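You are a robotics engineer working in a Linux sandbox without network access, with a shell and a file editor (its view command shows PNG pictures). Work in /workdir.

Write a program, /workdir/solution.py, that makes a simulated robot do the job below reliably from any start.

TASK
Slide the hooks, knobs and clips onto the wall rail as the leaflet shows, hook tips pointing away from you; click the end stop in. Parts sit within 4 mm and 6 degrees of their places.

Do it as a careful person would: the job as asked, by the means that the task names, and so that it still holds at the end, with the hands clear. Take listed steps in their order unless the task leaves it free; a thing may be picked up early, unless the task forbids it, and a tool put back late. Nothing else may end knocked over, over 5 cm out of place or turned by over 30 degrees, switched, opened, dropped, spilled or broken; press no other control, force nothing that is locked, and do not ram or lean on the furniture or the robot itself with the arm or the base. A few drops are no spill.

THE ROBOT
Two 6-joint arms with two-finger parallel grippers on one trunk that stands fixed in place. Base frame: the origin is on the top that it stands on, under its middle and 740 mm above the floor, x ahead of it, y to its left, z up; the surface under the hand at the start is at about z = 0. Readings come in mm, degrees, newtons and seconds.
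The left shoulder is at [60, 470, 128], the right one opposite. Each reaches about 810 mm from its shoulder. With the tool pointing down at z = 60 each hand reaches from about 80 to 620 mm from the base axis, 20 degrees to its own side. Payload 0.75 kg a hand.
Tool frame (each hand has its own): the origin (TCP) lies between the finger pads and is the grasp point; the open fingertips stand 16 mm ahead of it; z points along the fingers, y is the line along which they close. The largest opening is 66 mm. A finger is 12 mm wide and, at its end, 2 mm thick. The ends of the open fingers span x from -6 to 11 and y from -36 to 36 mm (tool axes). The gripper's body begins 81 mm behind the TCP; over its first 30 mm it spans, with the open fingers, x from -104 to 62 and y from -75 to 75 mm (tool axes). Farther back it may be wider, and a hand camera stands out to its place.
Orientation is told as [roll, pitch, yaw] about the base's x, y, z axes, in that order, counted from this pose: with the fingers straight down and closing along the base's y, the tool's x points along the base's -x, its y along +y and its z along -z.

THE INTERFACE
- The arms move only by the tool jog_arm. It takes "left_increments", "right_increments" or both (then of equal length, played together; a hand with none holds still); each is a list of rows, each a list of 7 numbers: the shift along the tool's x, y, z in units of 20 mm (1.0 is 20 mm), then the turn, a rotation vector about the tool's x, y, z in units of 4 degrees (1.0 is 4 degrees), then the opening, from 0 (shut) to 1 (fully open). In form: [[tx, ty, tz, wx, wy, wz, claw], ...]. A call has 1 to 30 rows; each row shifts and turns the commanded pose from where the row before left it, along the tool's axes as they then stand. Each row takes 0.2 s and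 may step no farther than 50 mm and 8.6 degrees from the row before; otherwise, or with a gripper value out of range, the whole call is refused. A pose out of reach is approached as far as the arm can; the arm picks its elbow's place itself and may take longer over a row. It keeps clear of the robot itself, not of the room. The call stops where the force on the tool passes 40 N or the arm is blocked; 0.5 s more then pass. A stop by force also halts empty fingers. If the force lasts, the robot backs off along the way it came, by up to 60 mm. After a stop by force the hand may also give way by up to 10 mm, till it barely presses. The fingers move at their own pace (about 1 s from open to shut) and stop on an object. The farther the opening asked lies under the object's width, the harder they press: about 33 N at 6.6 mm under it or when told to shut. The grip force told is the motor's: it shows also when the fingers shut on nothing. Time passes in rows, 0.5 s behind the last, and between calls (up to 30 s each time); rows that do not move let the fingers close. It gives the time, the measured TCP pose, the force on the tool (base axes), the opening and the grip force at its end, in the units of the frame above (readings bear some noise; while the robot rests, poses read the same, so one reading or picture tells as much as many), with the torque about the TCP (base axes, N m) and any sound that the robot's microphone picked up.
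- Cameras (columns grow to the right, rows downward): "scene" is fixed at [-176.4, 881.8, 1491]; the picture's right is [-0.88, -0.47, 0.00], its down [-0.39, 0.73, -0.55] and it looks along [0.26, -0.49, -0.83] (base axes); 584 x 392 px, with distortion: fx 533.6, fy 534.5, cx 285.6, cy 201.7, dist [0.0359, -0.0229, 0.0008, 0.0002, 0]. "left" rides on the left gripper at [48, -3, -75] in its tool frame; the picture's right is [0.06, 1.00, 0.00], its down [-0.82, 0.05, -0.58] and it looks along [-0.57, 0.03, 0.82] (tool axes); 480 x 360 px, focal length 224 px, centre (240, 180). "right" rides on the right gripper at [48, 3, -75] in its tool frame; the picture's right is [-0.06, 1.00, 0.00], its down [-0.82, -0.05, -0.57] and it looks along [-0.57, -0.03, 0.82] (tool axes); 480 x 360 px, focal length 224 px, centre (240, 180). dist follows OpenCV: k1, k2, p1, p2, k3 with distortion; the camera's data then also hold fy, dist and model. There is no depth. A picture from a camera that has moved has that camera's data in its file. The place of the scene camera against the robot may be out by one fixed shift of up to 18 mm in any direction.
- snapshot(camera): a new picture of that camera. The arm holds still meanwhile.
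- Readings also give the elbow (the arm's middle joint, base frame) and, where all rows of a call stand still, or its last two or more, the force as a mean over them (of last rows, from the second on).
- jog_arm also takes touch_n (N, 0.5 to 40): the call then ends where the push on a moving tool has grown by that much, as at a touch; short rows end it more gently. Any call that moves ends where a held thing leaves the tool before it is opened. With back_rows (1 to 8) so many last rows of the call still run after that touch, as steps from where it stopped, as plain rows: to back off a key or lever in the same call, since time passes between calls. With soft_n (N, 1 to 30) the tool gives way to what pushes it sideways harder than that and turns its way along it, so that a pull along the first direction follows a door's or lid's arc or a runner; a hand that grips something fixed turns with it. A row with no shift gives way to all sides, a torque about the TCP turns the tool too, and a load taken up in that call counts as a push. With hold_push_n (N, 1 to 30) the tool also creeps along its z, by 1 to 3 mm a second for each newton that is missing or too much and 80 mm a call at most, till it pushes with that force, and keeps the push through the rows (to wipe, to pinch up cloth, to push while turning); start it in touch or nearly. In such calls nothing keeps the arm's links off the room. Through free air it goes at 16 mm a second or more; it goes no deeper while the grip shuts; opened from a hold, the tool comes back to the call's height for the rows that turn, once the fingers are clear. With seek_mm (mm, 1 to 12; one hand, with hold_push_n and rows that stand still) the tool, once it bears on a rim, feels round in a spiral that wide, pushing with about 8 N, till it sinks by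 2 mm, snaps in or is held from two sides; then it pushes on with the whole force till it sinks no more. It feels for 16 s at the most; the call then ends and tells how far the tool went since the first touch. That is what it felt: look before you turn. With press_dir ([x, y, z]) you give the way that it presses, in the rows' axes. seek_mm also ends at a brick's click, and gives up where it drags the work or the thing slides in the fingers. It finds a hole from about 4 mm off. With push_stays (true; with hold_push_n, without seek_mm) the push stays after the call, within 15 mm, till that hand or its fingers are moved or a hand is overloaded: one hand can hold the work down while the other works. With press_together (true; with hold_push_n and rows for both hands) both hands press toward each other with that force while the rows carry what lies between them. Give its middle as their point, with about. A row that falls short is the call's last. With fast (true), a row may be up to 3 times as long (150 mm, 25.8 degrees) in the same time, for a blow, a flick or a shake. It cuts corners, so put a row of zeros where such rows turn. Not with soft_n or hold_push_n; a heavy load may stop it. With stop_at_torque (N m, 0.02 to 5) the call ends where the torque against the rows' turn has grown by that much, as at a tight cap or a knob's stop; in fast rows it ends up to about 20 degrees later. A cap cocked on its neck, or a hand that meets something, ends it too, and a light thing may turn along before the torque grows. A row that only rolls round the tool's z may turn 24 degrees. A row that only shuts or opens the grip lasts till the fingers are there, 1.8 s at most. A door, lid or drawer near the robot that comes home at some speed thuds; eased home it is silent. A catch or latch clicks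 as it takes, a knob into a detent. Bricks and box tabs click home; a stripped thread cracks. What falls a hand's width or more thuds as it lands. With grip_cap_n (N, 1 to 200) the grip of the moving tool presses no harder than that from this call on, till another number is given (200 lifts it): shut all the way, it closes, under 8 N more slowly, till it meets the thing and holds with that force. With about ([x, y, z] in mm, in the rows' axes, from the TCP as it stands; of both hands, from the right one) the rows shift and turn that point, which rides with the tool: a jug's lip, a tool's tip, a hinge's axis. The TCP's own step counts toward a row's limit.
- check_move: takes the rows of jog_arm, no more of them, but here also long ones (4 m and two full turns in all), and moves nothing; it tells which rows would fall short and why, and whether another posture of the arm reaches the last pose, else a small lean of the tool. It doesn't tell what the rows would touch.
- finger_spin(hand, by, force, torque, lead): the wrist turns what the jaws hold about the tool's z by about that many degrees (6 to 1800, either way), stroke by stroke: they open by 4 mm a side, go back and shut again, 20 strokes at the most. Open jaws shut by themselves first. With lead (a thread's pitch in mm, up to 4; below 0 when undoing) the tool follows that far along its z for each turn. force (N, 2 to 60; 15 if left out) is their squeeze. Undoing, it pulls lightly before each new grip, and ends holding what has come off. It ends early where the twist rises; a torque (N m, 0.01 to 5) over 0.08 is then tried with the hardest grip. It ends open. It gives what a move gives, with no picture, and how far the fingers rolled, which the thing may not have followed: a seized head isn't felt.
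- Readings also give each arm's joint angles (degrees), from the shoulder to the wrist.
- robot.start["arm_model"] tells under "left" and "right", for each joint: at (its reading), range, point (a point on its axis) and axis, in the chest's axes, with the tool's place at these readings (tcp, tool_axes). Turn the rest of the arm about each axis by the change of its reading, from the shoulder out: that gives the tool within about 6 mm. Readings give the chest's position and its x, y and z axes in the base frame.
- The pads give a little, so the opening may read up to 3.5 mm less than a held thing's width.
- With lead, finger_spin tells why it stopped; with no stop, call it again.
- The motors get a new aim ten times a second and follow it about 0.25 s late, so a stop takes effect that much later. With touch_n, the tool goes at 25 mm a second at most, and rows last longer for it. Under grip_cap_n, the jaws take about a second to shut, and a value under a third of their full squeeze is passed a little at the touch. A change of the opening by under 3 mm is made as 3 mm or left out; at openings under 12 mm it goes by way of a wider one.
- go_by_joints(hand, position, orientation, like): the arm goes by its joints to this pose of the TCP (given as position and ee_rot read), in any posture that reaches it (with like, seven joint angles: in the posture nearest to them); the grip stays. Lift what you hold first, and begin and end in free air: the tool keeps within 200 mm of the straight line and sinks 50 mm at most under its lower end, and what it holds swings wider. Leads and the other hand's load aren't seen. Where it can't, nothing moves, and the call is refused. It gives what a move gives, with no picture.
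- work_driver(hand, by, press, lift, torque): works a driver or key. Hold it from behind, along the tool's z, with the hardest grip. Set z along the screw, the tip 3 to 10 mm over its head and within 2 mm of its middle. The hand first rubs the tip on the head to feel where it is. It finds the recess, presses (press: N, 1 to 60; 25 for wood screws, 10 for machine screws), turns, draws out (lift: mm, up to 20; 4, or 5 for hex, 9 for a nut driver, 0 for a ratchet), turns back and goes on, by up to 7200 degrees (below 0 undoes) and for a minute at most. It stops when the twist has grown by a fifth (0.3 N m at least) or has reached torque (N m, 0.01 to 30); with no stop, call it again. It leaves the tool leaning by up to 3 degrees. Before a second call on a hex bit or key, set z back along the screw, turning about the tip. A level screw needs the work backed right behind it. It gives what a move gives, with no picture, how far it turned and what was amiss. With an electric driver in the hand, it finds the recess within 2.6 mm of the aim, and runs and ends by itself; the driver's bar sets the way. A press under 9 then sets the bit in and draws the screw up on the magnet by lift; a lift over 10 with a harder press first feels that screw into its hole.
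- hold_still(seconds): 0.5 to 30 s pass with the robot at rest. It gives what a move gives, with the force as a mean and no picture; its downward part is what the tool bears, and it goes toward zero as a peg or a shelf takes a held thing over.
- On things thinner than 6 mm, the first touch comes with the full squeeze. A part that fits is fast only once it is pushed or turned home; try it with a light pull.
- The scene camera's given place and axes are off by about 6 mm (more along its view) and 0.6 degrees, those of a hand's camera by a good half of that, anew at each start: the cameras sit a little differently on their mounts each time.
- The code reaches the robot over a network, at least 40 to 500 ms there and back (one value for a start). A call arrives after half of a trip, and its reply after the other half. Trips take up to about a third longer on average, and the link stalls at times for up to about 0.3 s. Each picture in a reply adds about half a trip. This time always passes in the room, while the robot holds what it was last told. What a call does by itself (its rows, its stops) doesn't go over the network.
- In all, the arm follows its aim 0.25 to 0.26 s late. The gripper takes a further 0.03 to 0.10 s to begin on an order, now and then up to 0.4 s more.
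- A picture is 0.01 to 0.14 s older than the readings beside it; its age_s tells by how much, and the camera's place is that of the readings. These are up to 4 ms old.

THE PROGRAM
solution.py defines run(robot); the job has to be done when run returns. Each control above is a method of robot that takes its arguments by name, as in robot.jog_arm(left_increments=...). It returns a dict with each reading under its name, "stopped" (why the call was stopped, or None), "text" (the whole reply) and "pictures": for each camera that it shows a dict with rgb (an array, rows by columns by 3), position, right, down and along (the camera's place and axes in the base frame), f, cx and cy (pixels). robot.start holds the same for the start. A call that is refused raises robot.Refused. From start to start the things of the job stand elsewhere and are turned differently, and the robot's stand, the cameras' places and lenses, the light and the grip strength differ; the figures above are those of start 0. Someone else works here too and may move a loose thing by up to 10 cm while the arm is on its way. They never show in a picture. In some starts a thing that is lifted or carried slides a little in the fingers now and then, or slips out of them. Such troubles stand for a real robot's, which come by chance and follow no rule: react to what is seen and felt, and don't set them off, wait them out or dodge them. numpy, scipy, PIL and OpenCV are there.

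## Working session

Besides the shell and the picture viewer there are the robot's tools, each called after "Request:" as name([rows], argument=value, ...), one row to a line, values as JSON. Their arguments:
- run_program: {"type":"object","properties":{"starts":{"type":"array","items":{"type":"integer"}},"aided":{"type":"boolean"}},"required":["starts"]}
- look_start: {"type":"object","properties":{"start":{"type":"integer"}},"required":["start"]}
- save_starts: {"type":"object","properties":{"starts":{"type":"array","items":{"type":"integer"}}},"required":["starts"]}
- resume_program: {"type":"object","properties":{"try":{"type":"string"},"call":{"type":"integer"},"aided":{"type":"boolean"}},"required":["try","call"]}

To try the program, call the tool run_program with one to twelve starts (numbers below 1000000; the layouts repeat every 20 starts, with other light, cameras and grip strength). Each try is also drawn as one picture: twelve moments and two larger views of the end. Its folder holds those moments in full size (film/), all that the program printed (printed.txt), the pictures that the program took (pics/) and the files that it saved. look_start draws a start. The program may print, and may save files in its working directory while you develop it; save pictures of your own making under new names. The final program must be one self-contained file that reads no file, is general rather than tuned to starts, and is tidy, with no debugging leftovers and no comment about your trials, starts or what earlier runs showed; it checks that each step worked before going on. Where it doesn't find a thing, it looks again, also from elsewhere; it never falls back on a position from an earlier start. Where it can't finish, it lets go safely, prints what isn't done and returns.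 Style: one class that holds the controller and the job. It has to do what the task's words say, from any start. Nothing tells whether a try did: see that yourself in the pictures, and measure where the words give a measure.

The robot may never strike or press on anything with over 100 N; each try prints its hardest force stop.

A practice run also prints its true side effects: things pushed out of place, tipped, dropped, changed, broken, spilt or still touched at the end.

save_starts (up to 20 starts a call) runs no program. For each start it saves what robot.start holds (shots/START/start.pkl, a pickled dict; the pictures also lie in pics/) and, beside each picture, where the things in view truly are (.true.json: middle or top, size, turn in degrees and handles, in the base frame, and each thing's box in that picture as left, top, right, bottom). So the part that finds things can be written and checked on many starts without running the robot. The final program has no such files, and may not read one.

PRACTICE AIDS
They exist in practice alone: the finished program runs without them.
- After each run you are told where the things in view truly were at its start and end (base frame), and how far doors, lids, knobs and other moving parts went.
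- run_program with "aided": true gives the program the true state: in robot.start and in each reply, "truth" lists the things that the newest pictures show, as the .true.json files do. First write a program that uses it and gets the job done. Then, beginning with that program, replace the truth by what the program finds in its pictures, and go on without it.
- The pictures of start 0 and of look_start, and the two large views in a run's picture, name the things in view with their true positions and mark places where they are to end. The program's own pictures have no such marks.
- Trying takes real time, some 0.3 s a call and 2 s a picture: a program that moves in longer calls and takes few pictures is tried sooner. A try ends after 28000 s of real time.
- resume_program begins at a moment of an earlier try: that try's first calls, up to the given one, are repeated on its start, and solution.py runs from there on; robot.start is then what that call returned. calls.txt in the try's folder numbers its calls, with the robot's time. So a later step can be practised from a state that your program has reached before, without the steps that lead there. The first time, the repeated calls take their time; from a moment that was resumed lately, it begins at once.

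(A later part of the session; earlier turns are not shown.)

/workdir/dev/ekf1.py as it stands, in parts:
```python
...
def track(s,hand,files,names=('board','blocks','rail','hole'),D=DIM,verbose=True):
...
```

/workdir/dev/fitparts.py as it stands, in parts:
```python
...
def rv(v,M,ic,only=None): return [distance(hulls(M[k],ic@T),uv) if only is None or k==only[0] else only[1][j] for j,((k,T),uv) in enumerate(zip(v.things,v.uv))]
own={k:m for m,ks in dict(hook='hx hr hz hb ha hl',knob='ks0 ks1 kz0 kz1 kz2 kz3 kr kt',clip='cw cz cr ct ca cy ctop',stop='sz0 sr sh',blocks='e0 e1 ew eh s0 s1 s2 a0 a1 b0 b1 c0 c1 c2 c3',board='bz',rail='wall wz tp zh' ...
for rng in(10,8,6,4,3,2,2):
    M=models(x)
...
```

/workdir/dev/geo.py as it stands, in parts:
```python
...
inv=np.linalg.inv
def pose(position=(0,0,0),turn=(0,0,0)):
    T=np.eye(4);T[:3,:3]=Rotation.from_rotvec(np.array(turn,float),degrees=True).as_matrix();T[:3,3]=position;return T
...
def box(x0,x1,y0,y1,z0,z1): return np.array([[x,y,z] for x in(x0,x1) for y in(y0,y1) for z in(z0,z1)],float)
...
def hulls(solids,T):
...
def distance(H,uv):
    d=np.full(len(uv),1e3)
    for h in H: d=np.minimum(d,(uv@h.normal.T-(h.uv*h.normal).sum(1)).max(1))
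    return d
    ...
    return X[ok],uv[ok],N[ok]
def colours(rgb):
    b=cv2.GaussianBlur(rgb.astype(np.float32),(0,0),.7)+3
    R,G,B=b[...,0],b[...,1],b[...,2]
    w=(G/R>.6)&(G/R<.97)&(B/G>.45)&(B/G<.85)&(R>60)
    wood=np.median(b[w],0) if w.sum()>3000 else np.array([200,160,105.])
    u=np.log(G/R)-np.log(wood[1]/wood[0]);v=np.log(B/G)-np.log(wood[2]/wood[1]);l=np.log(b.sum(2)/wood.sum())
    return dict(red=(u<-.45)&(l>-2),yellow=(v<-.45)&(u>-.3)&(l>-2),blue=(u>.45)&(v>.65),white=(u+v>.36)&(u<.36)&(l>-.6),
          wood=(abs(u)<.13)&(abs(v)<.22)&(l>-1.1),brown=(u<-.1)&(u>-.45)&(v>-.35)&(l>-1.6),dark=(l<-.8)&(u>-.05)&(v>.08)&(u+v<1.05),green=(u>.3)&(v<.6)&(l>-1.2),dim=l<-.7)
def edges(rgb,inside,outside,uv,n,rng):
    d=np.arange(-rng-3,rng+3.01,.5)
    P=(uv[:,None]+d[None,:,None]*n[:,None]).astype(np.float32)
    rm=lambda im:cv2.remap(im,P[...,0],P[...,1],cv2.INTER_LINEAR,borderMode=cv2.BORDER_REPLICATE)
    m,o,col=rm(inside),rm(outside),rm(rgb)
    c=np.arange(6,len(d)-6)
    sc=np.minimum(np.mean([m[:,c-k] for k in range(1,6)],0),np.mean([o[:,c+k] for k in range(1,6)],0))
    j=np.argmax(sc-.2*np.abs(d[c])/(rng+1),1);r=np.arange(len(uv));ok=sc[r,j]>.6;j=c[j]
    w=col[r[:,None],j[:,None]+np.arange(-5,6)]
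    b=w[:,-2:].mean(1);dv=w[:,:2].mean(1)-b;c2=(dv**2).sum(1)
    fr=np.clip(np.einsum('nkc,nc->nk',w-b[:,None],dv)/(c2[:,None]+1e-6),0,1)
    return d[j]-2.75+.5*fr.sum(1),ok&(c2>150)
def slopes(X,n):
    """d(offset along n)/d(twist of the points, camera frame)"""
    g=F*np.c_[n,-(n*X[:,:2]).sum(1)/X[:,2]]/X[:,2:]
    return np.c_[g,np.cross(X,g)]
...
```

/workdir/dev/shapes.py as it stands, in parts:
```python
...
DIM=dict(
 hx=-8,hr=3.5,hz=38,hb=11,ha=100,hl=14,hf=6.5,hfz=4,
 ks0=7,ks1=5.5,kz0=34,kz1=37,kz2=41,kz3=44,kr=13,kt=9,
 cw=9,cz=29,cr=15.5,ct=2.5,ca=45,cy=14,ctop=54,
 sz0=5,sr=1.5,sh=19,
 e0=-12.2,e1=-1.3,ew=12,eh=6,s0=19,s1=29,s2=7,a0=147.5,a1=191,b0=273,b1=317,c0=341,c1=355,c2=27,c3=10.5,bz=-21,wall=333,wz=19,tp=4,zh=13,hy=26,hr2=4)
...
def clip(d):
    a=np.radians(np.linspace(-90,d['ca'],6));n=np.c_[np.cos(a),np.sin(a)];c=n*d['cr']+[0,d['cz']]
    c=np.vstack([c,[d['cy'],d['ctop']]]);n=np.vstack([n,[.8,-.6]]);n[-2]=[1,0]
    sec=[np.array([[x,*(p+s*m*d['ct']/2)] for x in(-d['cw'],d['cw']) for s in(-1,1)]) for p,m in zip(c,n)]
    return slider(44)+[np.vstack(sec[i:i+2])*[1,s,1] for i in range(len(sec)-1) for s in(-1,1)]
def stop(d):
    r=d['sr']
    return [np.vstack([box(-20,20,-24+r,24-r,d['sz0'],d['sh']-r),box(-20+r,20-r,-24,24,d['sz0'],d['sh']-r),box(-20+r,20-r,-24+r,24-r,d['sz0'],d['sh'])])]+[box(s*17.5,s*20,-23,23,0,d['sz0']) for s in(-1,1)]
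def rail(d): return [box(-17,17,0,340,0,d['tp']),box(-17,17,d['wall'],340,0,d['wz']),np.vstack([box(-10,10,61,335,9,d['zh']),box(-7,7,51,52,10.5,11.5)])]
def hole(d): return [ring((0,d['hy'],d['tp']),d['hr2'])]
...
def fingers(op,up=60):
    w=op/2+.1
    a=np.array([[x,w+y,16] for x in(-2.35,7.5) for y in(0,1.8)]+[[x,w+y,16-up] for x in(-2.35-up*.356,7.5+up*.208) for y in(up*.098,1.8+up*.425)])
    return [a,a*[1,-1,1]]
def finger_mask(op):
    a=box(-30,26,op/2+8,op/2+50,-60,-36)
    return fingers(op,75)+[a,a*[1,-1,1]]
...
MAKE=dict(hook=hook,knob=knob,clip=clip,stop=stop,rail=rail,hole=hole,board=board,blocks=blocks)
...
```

View /workdir/z.png

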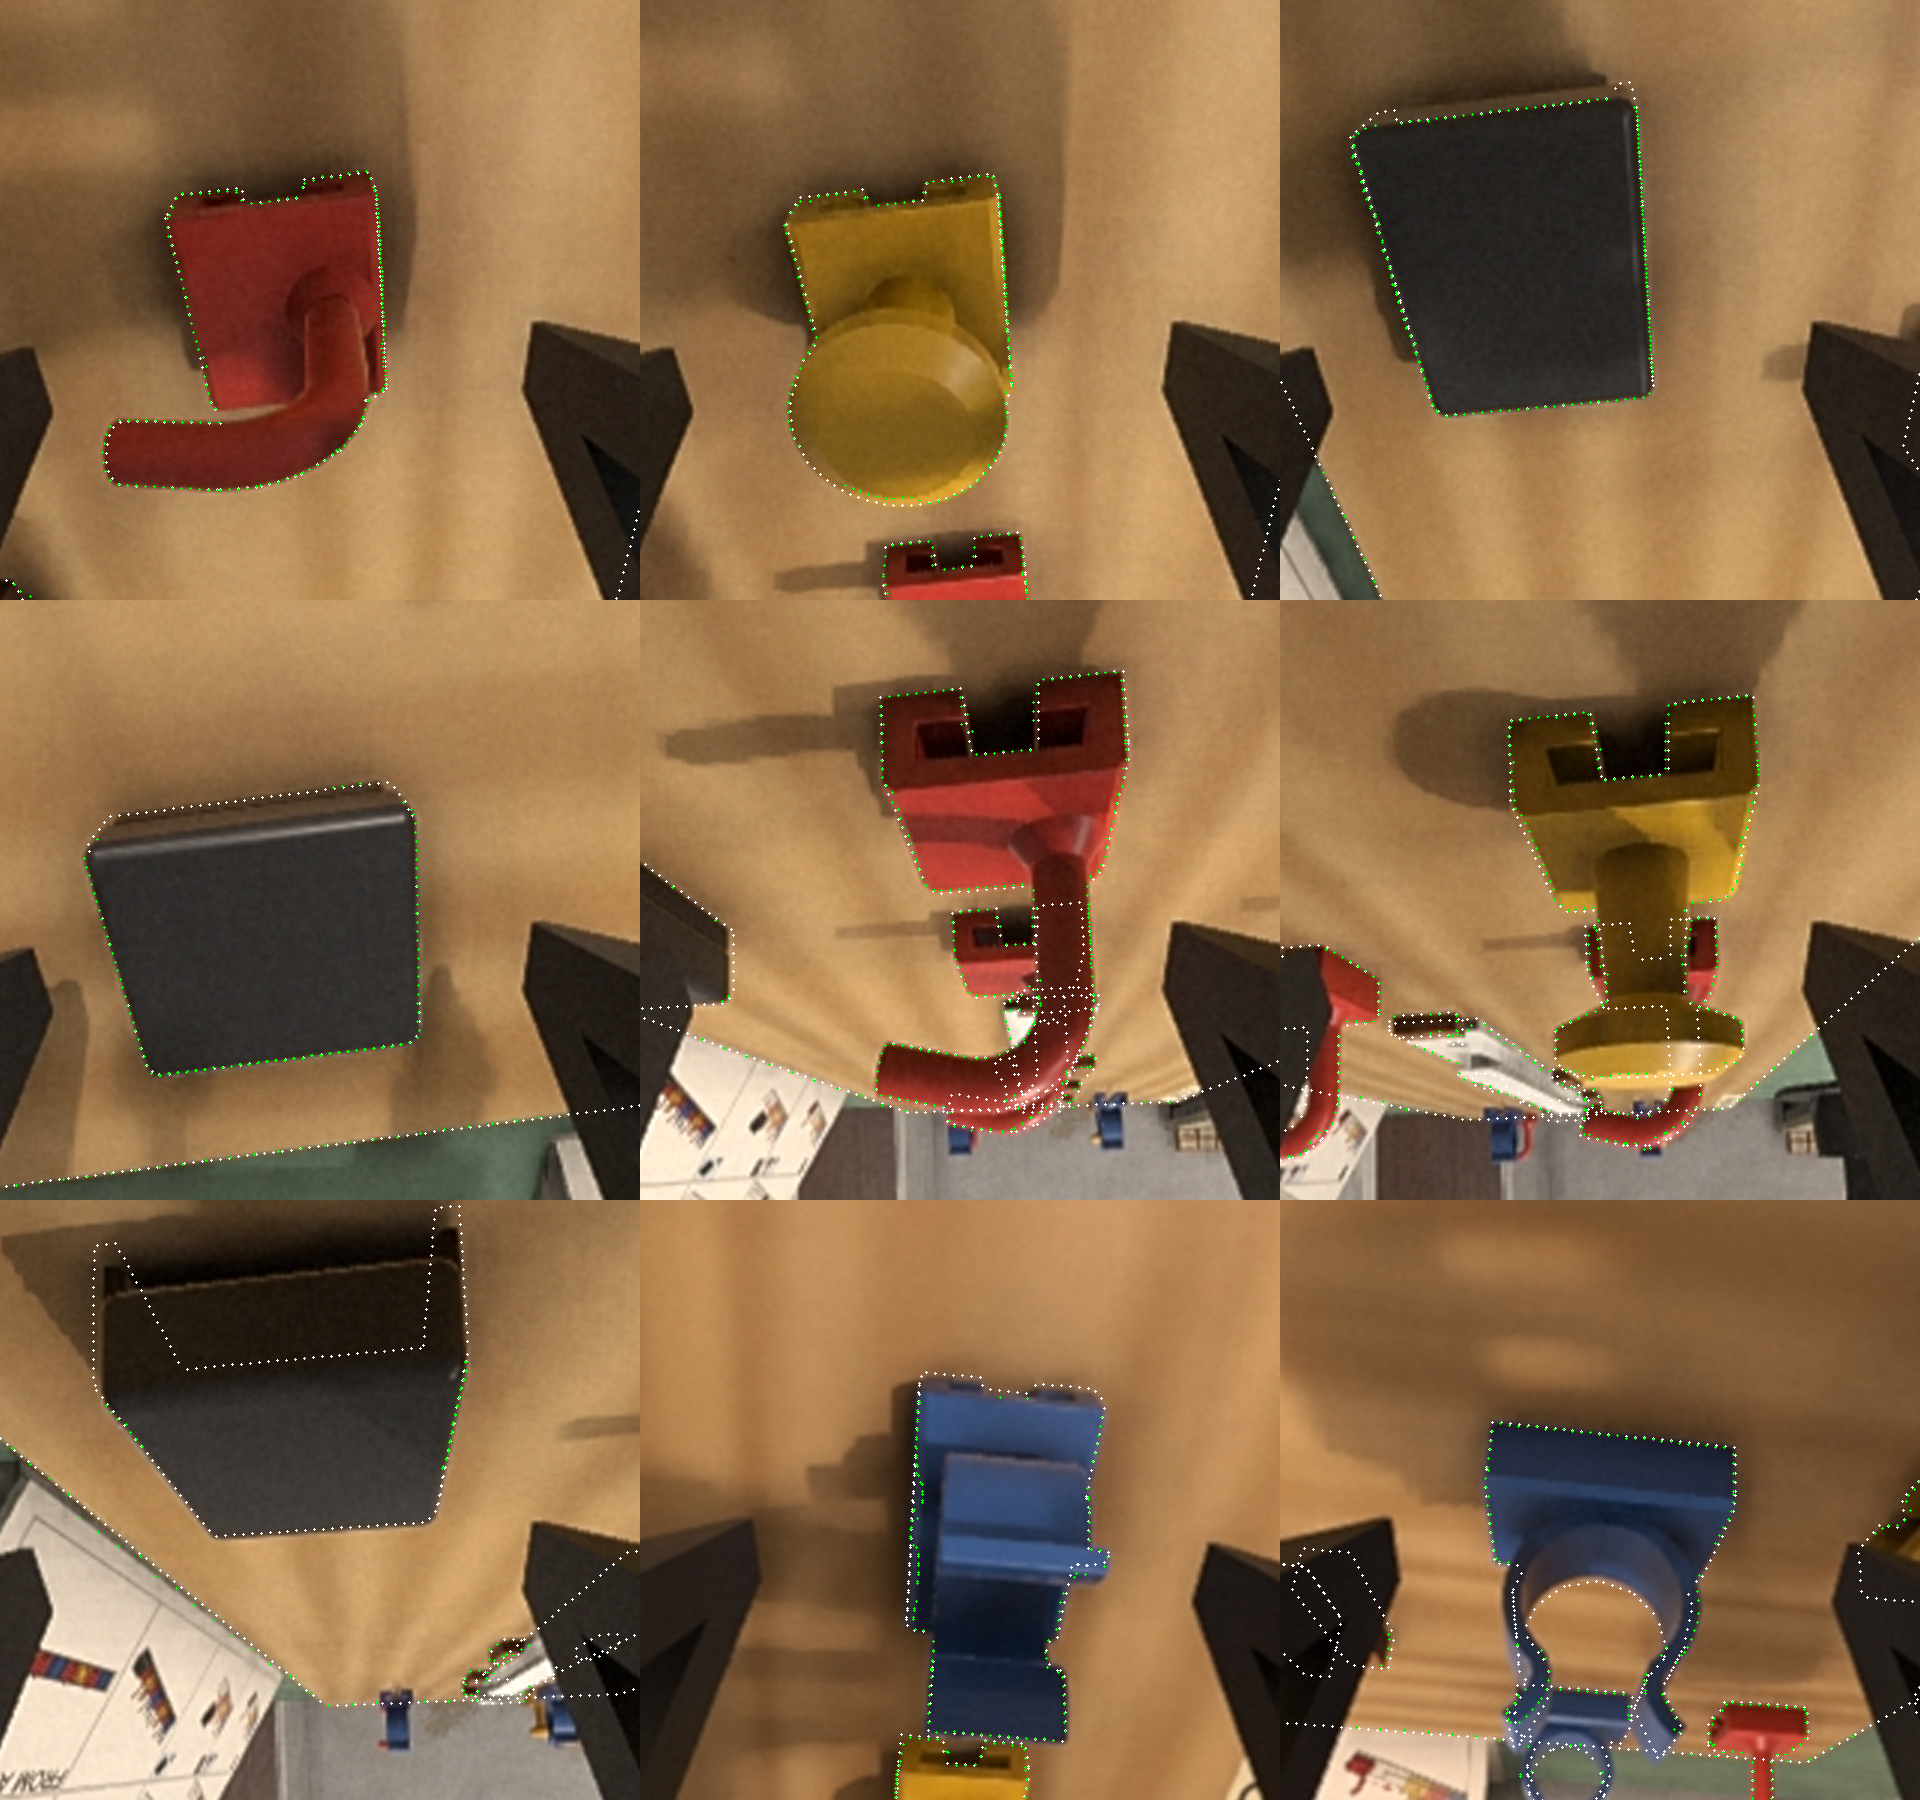

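```bash
cd /workdir; python - <<'E'
import re
s=open('dev/geo.py').read()
a=s.index("    j=np.argmax(sc-");b=s.index("def slopes")
s=s[:a]+'''    j=np.argmax(sc-.2*np.abs(d[c])/(rng+1),1);ok=sc[np.arange(len(uv)),j]>.6;off=d[c[j]]
    for _ in range(3):
        P=(uv[:,None]+(off[:,None]+np.arange(-2.5,2.6,.5))[...,None]*n[:,None]).astype(np.float32);w=rm(rgb)
        b=w[:,-2:].mean(1);dv=w[:,:2].mean(1)-b;c2=(dv**2).sum(1)
        fr=np.clip(np.einsum('nkc,nc->nk',w-b[:,None],dv)/(c2[:,None]+1e-6),0,1)
        off=off-2.75+.5*fr.sum(1)
    return off,ok&(c2>150)
'''+s[b:]
s=s.replace("m,o,col=rm(inside),rm(outside),rm(rgb)","m,o=rm(inside),rm(outside)")
s=s.replace("def colours(rgb):","def colours(rgb,raw=False):").replace("    return dict(red","    if raw: return u,v,l\n    return dict(red")
open('dev/geo.py','w').write(s)
E
cat > dev/colstat.py <<'E'
import sys;sys.path.insert(0,'/workdir/dev')
from ekf1 import *
KIND={'sliding hook':'hook','sliding knob':'knob','broom clip':'clip','end stop':'stop'}
M={k:MAKE[k](DIM) for k in MAKE};M['stop']=[box(-19,19,-23,23,18,19)]
gy,gx=np.mgrid[:360:2,:480:2];UV=np.c_[gx.ravel(),gy.ravel()].astype(float)
for s in(0,2,7):
    for h in('right','left'):
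        S={}
        for v in track(s,h,sorted(glob.glob(f'runs/009_start{s}/{h[0]}??.pkl')),verbose=False)[2:]:
            U=np.stack(colours(v.rgb,True),-1)[::2,::2].reshape(-1,3);ic=inv(v.cam)
            fm=distance(hulls(finger_mask(v.op),inv(v.mount)),UV)
            D={'rail':distance(hulls(M['rail'],ic),UV),'blocks':distance(hulls(M['blocks'],ic),UV)}
            for t in v.truth:
                if t['name'] in KIND:
                    k=KIND[t['name']];c=np.array(t['centre'],float)-v.jig0[:3,3];c[2]=0
                    if k=='hook': c[0]-=2
                    D[k]=np.minimum(D.get(k,1e3),distance(hulls(M[k],ic@pose(c)),UV))
            for k in D:
                o=np.min([D[j] for j in D if j!=k],0);S.setdefault(k,[]).append(U[(D[k]<-2)&(fm>4)&(o>2)])
            bd=distance(hulls([box(-130,150,-190,530,-1,0)],ic),UV)
            S.setdefault('wood',[]).append(U[(bd<-2)&(fm>4)&(np.min(list(D.values()),0)>5)])
            S.setdefault('finger',[]).append(U[distance(hulls(fingers(v.op,14),inv(v.mount)),UV)<-2])
        print(s,h)
        for k,a in S.items():
            a=np.vstack(a)
            if len(a)>50: print(f'  {k:7s}',len(a),*[np.percentile(a[:,i],[1,10,50,90,99]) for i in range(3)])
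E
python dev/colstat.py
```

```text
0 right
  rail    22654 [0.16 0.19 0.21 0.22 0.26] [0.3  0.34 0.35 0.36 0.37] [-0.65  0.06  0.47  0.53  0.55]
  blocks  2475 [-0.33 -0.21 -0.15 -0.11 -0.09] [-0.49 -0.14 -0.05  0.01  0.05] [-1.49 -0.8  -0.21 -0.07 -0.03]
  clip    1080 [0.21 0.35 0.5  0.62 0.73] [0.6  0.73 0.81 0.89 0.96] [-1.84 -1.39 -1.   -0.63 -0.23]
  hook    11980 [-1.1  -0.91 -0.75 -0.45 -0.2 ] [-0.18 -0.02  0.22  0.3   0.34] [-1.31 -0.91 -0.38 -0.07  0.12]
  knob    3879 [-0.19 -0.15 -0.03  0.02  0.21] [-1.92 -1.1  -0.73 -0.25  0.08] [-1.15 -0.79  0.02  0.23  0.47]
  stop    5934 [0.06 0.17 0.2  0.22 0.23] [0.19 0.35 0.37 0.4  0.41] [-1.11 -1.08 -0.98 -0.86 -0.59]
  wood    269973 [-0.06 -0.03  0.    0.03  0.04] [-0.07 -0.04  0.01  0.05  0.07] [-0.66 -0.29  0.01  0.13  0.18]
  finger  11954 [-0.04  0.03  0.1   0.15  0.2 ] [0.03 0.14 0.23 0.28 0.32] [-2.1  -1.39 -1.16 -0.99 -0.8 ]
0 left
  rail    26342 [0.12 0.18 0.21 0.22 0.26] [0.25 0.32 0.36 0.38 0.4 ] [-0.68 -0.18  0.45  0.58  0.63]
  blocks  7622 [-0.28 -0.18 -0.13 -0.09 -0.07] [-0.29 -0.07 -0.    0.07  0.11] [-1.31 -0.42 -0.16 -0.04  0.02]
  clip    10511 [0.21 0.37 0.58 0.72 0.79] [0.58 0.72 0.85 0.92 0.97] [-1.47 -1.11 -0.58 -0.24  0.  ]
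  hook    2144 [-1.11 -0.97 -0.87 -0.74 -0.55] [-0.23 -0.04  0.14  0.19  0.27] [-1.36 -0.84 -0.48 -0.26 -0.1 ]
  knob    2456 [-0.18 -0.13 -0.04  0.    0.05] [-2.16 -1.4  -0.96 -0.67 -0.24] [-0.99 -0.67 -0.02  0.28  0.38]
  wood    266989 [-0.06 -0.03  0.    0.03  0.04] [-0.1  -0.05  0.    0.05  0.09] [-0.47 -0.18  0.03  0.15  0.25]
  finger  9311 [-0.01  0.04  0.09  0.14  0.19] [0.06 0.14 0.23 0.27 0.31] [-2.02 -1.39 -1.14 -0.85 -0.7 ]
2 right
  rail    17264 [0.12 0.17 0.23 0.24 0.24] [0.28 0.33 0.41 0.42 0.42] [-0.46  0.1   0.26  0.32  0.38]
  blocks  1703 [-0.28 -0.2  -0.13 -0.09 -0.05] [-0.36 -0.13 -0.05  0.01  0.03] [-1.25 -0.72 -0.14 -0.04 -0.01]
  clip    608 [0.22 0.35 0.5  0.6  0.68] [0.62 0.72 0.81 0.86 0.9 ] [-1.28 -1.05 -0.75 -0.41 -0.16]
  hook    12798 [-1.01 -0.86 -0.71 -0.3   0.17] [-0.15  0.03  0.2   0.29  0.33] [-1.3  -0.78 -0.37 -0.08  0.2 ]
  knob    5536 [-0.19 -0.15  0.06  0.23  0.24] [-1.78 -1.05 -0.58 -0.04  0.23] [-1.03 -0.77 -0.07  0.13  0.27]
  stop    5443 [0.09 0.17 0.19 0.21 0.22] [0.22 0.34 0.36 0.37 0.38] [-1.01 -0.98 -0.85 -0.78 -0.69]
  wood    236786 [-0.07 -0.03  0.02  0.14  0.21] [-0.07 -0.04  0.01  0.05  0.08] [-0.55 -0.21  0.03  0.12  0.18]
  finger  9609 [-0.04  0.03  0.09  0.14  0.18] [0.03 0.14 0.23 0.27 0.29] [-1.97 -1.25 -1.08 -0.93 -0.82]
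2 left
  rail    34040 [0.15 0.18 0.2  0.21 0.21] [0.27 0.31 0.35 0.38 0.39] [-0.71 -0.23  0.39  0.47  0.5 ]
  blocks  6895 [-0.23 -0.17 -0.12 -0.08 -0.05] [-0.21 -0.08 -0.02  0.06  0.1 ] [-1.34 -0.51 -0.21 -0.05  0.02]
  clip    8195 [0.22 0.41 0.59 0.74 0.83] [0.57 0.74 0.84 0.91 0.97] [-1.42 -1.07 -0.59 -0.26 -0.04]
  hook    1678 [-1.16 -0.95 -0.84 -0.7  -0.52] [-0.16  0.03  0.17  0.23  0.29] [-1.53 -0.92 -0.56 -0.34 -0.21]
  knob    1676 [-0.19 -0.14 -0.05  0.01  0.12] [-1.93 -1.39 -0.9  -0.62 -0.15] [-1.14 -0.78 -0.22  0.11  0.28]
  wood    295412 [-0.04 -0.02  0.    0.03  0.04] [-0.07 -0.04  0.01  0.05  0.09] [-0.45 -0.2   0.02  0.14  0.21]
  finger  10730 [0.03 0.07 0.11 0.16 0.18] [0.13 0.19 0.24 0.29 0.34] [-1.98 -1.34 -1.12 -0.83 -0.67]
7 right
  rail    21567 [0.18 0.2  0.21 0.21 0.22] [0.31 0.33 0.34 0.35 0.35] [-0.56  0.07  0.5   0.54  0.59]
  blocks  2160 [-0.25 -0.18 -0.14 -0.12 -0.09] [-0.3  -0.09 -0.05 -0.    0.05] [-1.47 -0.67 -0.26 -0.11 -0.06]
  clip    977 [0.25 0.37 0.54 0.66 0.79] [0.61 0.72 0.82 0.91 0.95] [-1.49 -1.28 -0.9  -0.57 -0.18]
  hook    10506 [-1.08 -0.89 -0.75 -0.45 -0.2 ] [-0.14  0.05  0.23  0.32  0.36] [-1.37 -0.87 -0.36 -0.06  0.14]
  knob    5133 [-0.19 -0.14 -0.02  0.04  0.08] [-1.71 -1.11 -0.66 -0.12  0.03] [-1.15 -0.81 -0.    0.28  0.46]
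  stop    5814 [0.09 0.2  0.22 0.23 0.24] [0.22 0.36 0.38 0.4  0.41] [-1.01 -0.96 -0.9  -0.81 -0.61]
  wood    258448 [-0.05 -0.03  0.    0.03  0.04] [-0.07 -0.04  0.01  0.04  0.07] [-0.56 -0.2   0.01  0.12  0.17]
  finger  7602 [-0.03  0.04  0.11  0.16  0.2 ] [0.06 0.16 0.23 0.27 0.31] [-2.15 -1.34 -1.15 -0.95 -0.82]
7 left
  rail    29629 [0.18 0.2  0.2  0.21 0.22] [0.3  0.33 0.34 0.35 0.35] [-0.65 -0.1   0.46  0.59  0.66]
  blocks  8469 [-0.23 -0.17 -0.13 -0.09 -0.06] [-0.17 -0.06 -0.    0.07  0.12] [-1.34 -0.47 -0.21 -0.07  0.  ]
  clip    12819 [0.21 0.41 0.6  0.76 0.86] [0.54 0.74 0.85 0.92 0.97] [-1.38 -1.04 -0.55 -0.24  0.03]
  hook    2774 [-1.04 -0.95 -0.86 -0.71 -0.52] [-0.08  0.04  0.17  0.22  0.29] [-1.37 -0.86 -0.5  -0.31 -0.16]
  knob    2526 [-0.15 -0.1  -0.04 -0.01  0.03] [-1.82 -1.13 -0.87 -0.62 -0.21] [-0.95 -0.65 -0.06  0.18  0.36]
  wood    289770 [-0.04 -0.03  0.01  0.03  0.04] [-0.06 -0.03  0.01  0.05  0.08] [-0.46 -0.2   0.01  0.13  0.2 ]
  finger  11788 [0.05 0.09 0.13 0.18 0.22] [0.13 0.2  0.26 0.31 0.33] [-1.76 -1.37 -1.07 -0.84 -0.68]
```

```bash
cd /workdir; python - <<'E'
s=open('dev/geo.py').read()
a=s.index("    return dict(red");b=s.index("def edges")
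s=s[:a]+'''    grey=(u>.05)&(u<.33)&(v>.2)&(v<.53)
    red=(u-v<-.38)&(u<-.1);yellow=(v<-.2)&(u-v>.25)
    return dict(red=red,yellow=yellow,blue=(v>.53)&(u>.1),white=grey&(l>-.7),dark=grey&(l<-.5),
          wood=(u>-.08)&(u<.25)&(abs(v)<.15)&(l>-1),brown=(u<-.08)&~red&~yellow,green=(u>.25)&(v<.35)&(l>-1.2),dim=l<-.7)
'''+s[b:]
open('dev/geo.py','w').write(s)
s=open('dev/shapes.py').read()
a=s.index("    return [np.vstack([box(-20,20");b=s.index("def rail")
s=s[:a]+"    w,l=d['sw'],d['sl']\n    return [np.vstack([box(-w,w,-l+r,l-r,d['sz0'],d['sh']-r),box(-w+r,w-r,-l,l,d['sz0'],d['sh']-r),box(-w+r,w-r,-l+r,l-r,d['sz0'],d['sh'])])]\n"+s[b:]
s=s.replace("hx=-8,hr=3.5,hz=38,hb=11,ha=100,hl=14","hx=-7,hr=3.9,hz=36.2,hb=12,ha=103,hl=12").replace("sz0=5,sr=1.5,sh=19","sz0=16.5,sr=1.5,sh=18.7,sw=20,sl=24").replace("cw=9,cz=29,cr=15.5,ct=2.5,ca=45,cy=14,ctop=54","cw=10,cz=31,cr=15.5,ct=2.5,ca=53,cy=14,ctop=53")
open('dev/shapes.py','w').write(s)
s=open('dev/fitparts.py').read().replace("stop='sz0 sr sh'","stop='sz0 sr sh sw sl'").replace("(10,8,6,4,3,2,2)","(6,4,3,2,2,2)")
open('dev/fitparts.py','w').write(s)
E
time python dev/fitparts.py
```

```text
6 {'rail': (8057, 0.03, 0.32), 'hole': (203, 0.02, 0.28), 'board': (3575, -0.23, 0.29), 'blocks': (4905, 0.01, 0.5), 'hook': (6486, -0.17, 0.36), 'knob': (2468, -0.08, 0.4), 'stop': (1380, -0.29, 0.46), 'clip': (4440, -0.11, 0.38)}
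4 {'rail': (8000, 0.03, 0.31), 'hole': (200, 0.01, 0.35), 'board': (3576, -0.23, 0.3), 'blocks': (4872, -0.01, 0.49), 'hook': (6475, -0.16, 0.29), 'knob': (2444, -0.07, 0.34), 'stop': (1354, -0.23, 0.38), 'clip': (4435, -0.11, 0.32)}
3 {'rail': (7992, 0.02, 0.3), 'hole': (200, -0.0, 0.35), 'board': (3560, -0.2, 0.26), 'blocks': (4787, -0.01, 0.45), 'hook': (6430, -0.15, 0.27), 'knob': (2440, -0.07, 0.34), 'stop': (1341, -0.04, 0.33), 'clip': (4427, -0.11, 0.32)}
2 {'rail': (7853, 0.02, 0.29), 'hole': (189, -0.0, 0.33), 'board': (3542, -0.17, 0.23), 'blocks': (4607, -0.0, 0.4), 'hook': (6370, -0.14, 0.26), 'knob': (2432, -0.07, 0.34), 'stop': (1321, -0.03, 0.33), 'clip': (4391, -0.1, 0.31)}
2 {'rail': (7845, 0.01, 0.29), 'hole': (190, -0.01, 0.34), 'board': (3533, -0.16, 0.22), 'blocks': (4551, 0.01, 0.4), 'hook': (6369, -0.14, 0.26), 'knob': (2439, -0.07, 0.34), 'stop': (1318, -0.04, 0.31), 'clip': (4394, -0.09, 0.3)}
2 {'rail': (7844, 0.01, 0.29), 'hole': (189, -0.02, 0.35), 'board': (3550, -0.16, 0.21), 'blocks': (4546, 0.01, 0.4), 'hook': (6365, -0.14, 0.26), 'knob': (2440, -0.08, 0.34), 'stop': (1316, -0.04, 0.31), 'clip': (4386, -0.09, 0.3)}
{'hx': -6.9, 'hr': 3.9, 'hz': 36.3, 'hb': 11.9, 'ha': 103.7, 'hl': 11.7, 'ks0': 6.8, 'ks1': 5.5, 'kz0': 33.7, 'kz1': 37.3, 'kz2': 41.4, 'kz3': 42.7, 'kr': 13.0, 'kt': 11.7, 'cw': 9.8, 'cz': 30.6, 'cr': 15.9, 'ct': 2.5, 'ca': 55.8, 'cy': 13.6, 'ctop': 53.5, 'sz0': 17.4, 'sr': 1.2, 'sh': 18.5, 'sw': 19.6, 'sl': 23.6, 'e0': -11.9, 'e1': -0.9, 'ew': 11.8, 'eh': 7.0, 's0': 17.4, 's1': 29.1, 's2': 6.9, 'a0': 147.8, 'a1': 191.3, 'b0': 273.1, 'b1': 316.8, 'c0': 341.0, 'c1': 354.0, 'c2': 26.9, 'c3': 11.6, 'bz': -21.0, 'wall': 332.5, 'wz': 18.7, 'tp': 4.3, 'zh': 13.0, 'hy': 25.9, 'hr2': 4.0}
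real	0m38.912s
user	1m5.323s
sys	0m1.146s
```

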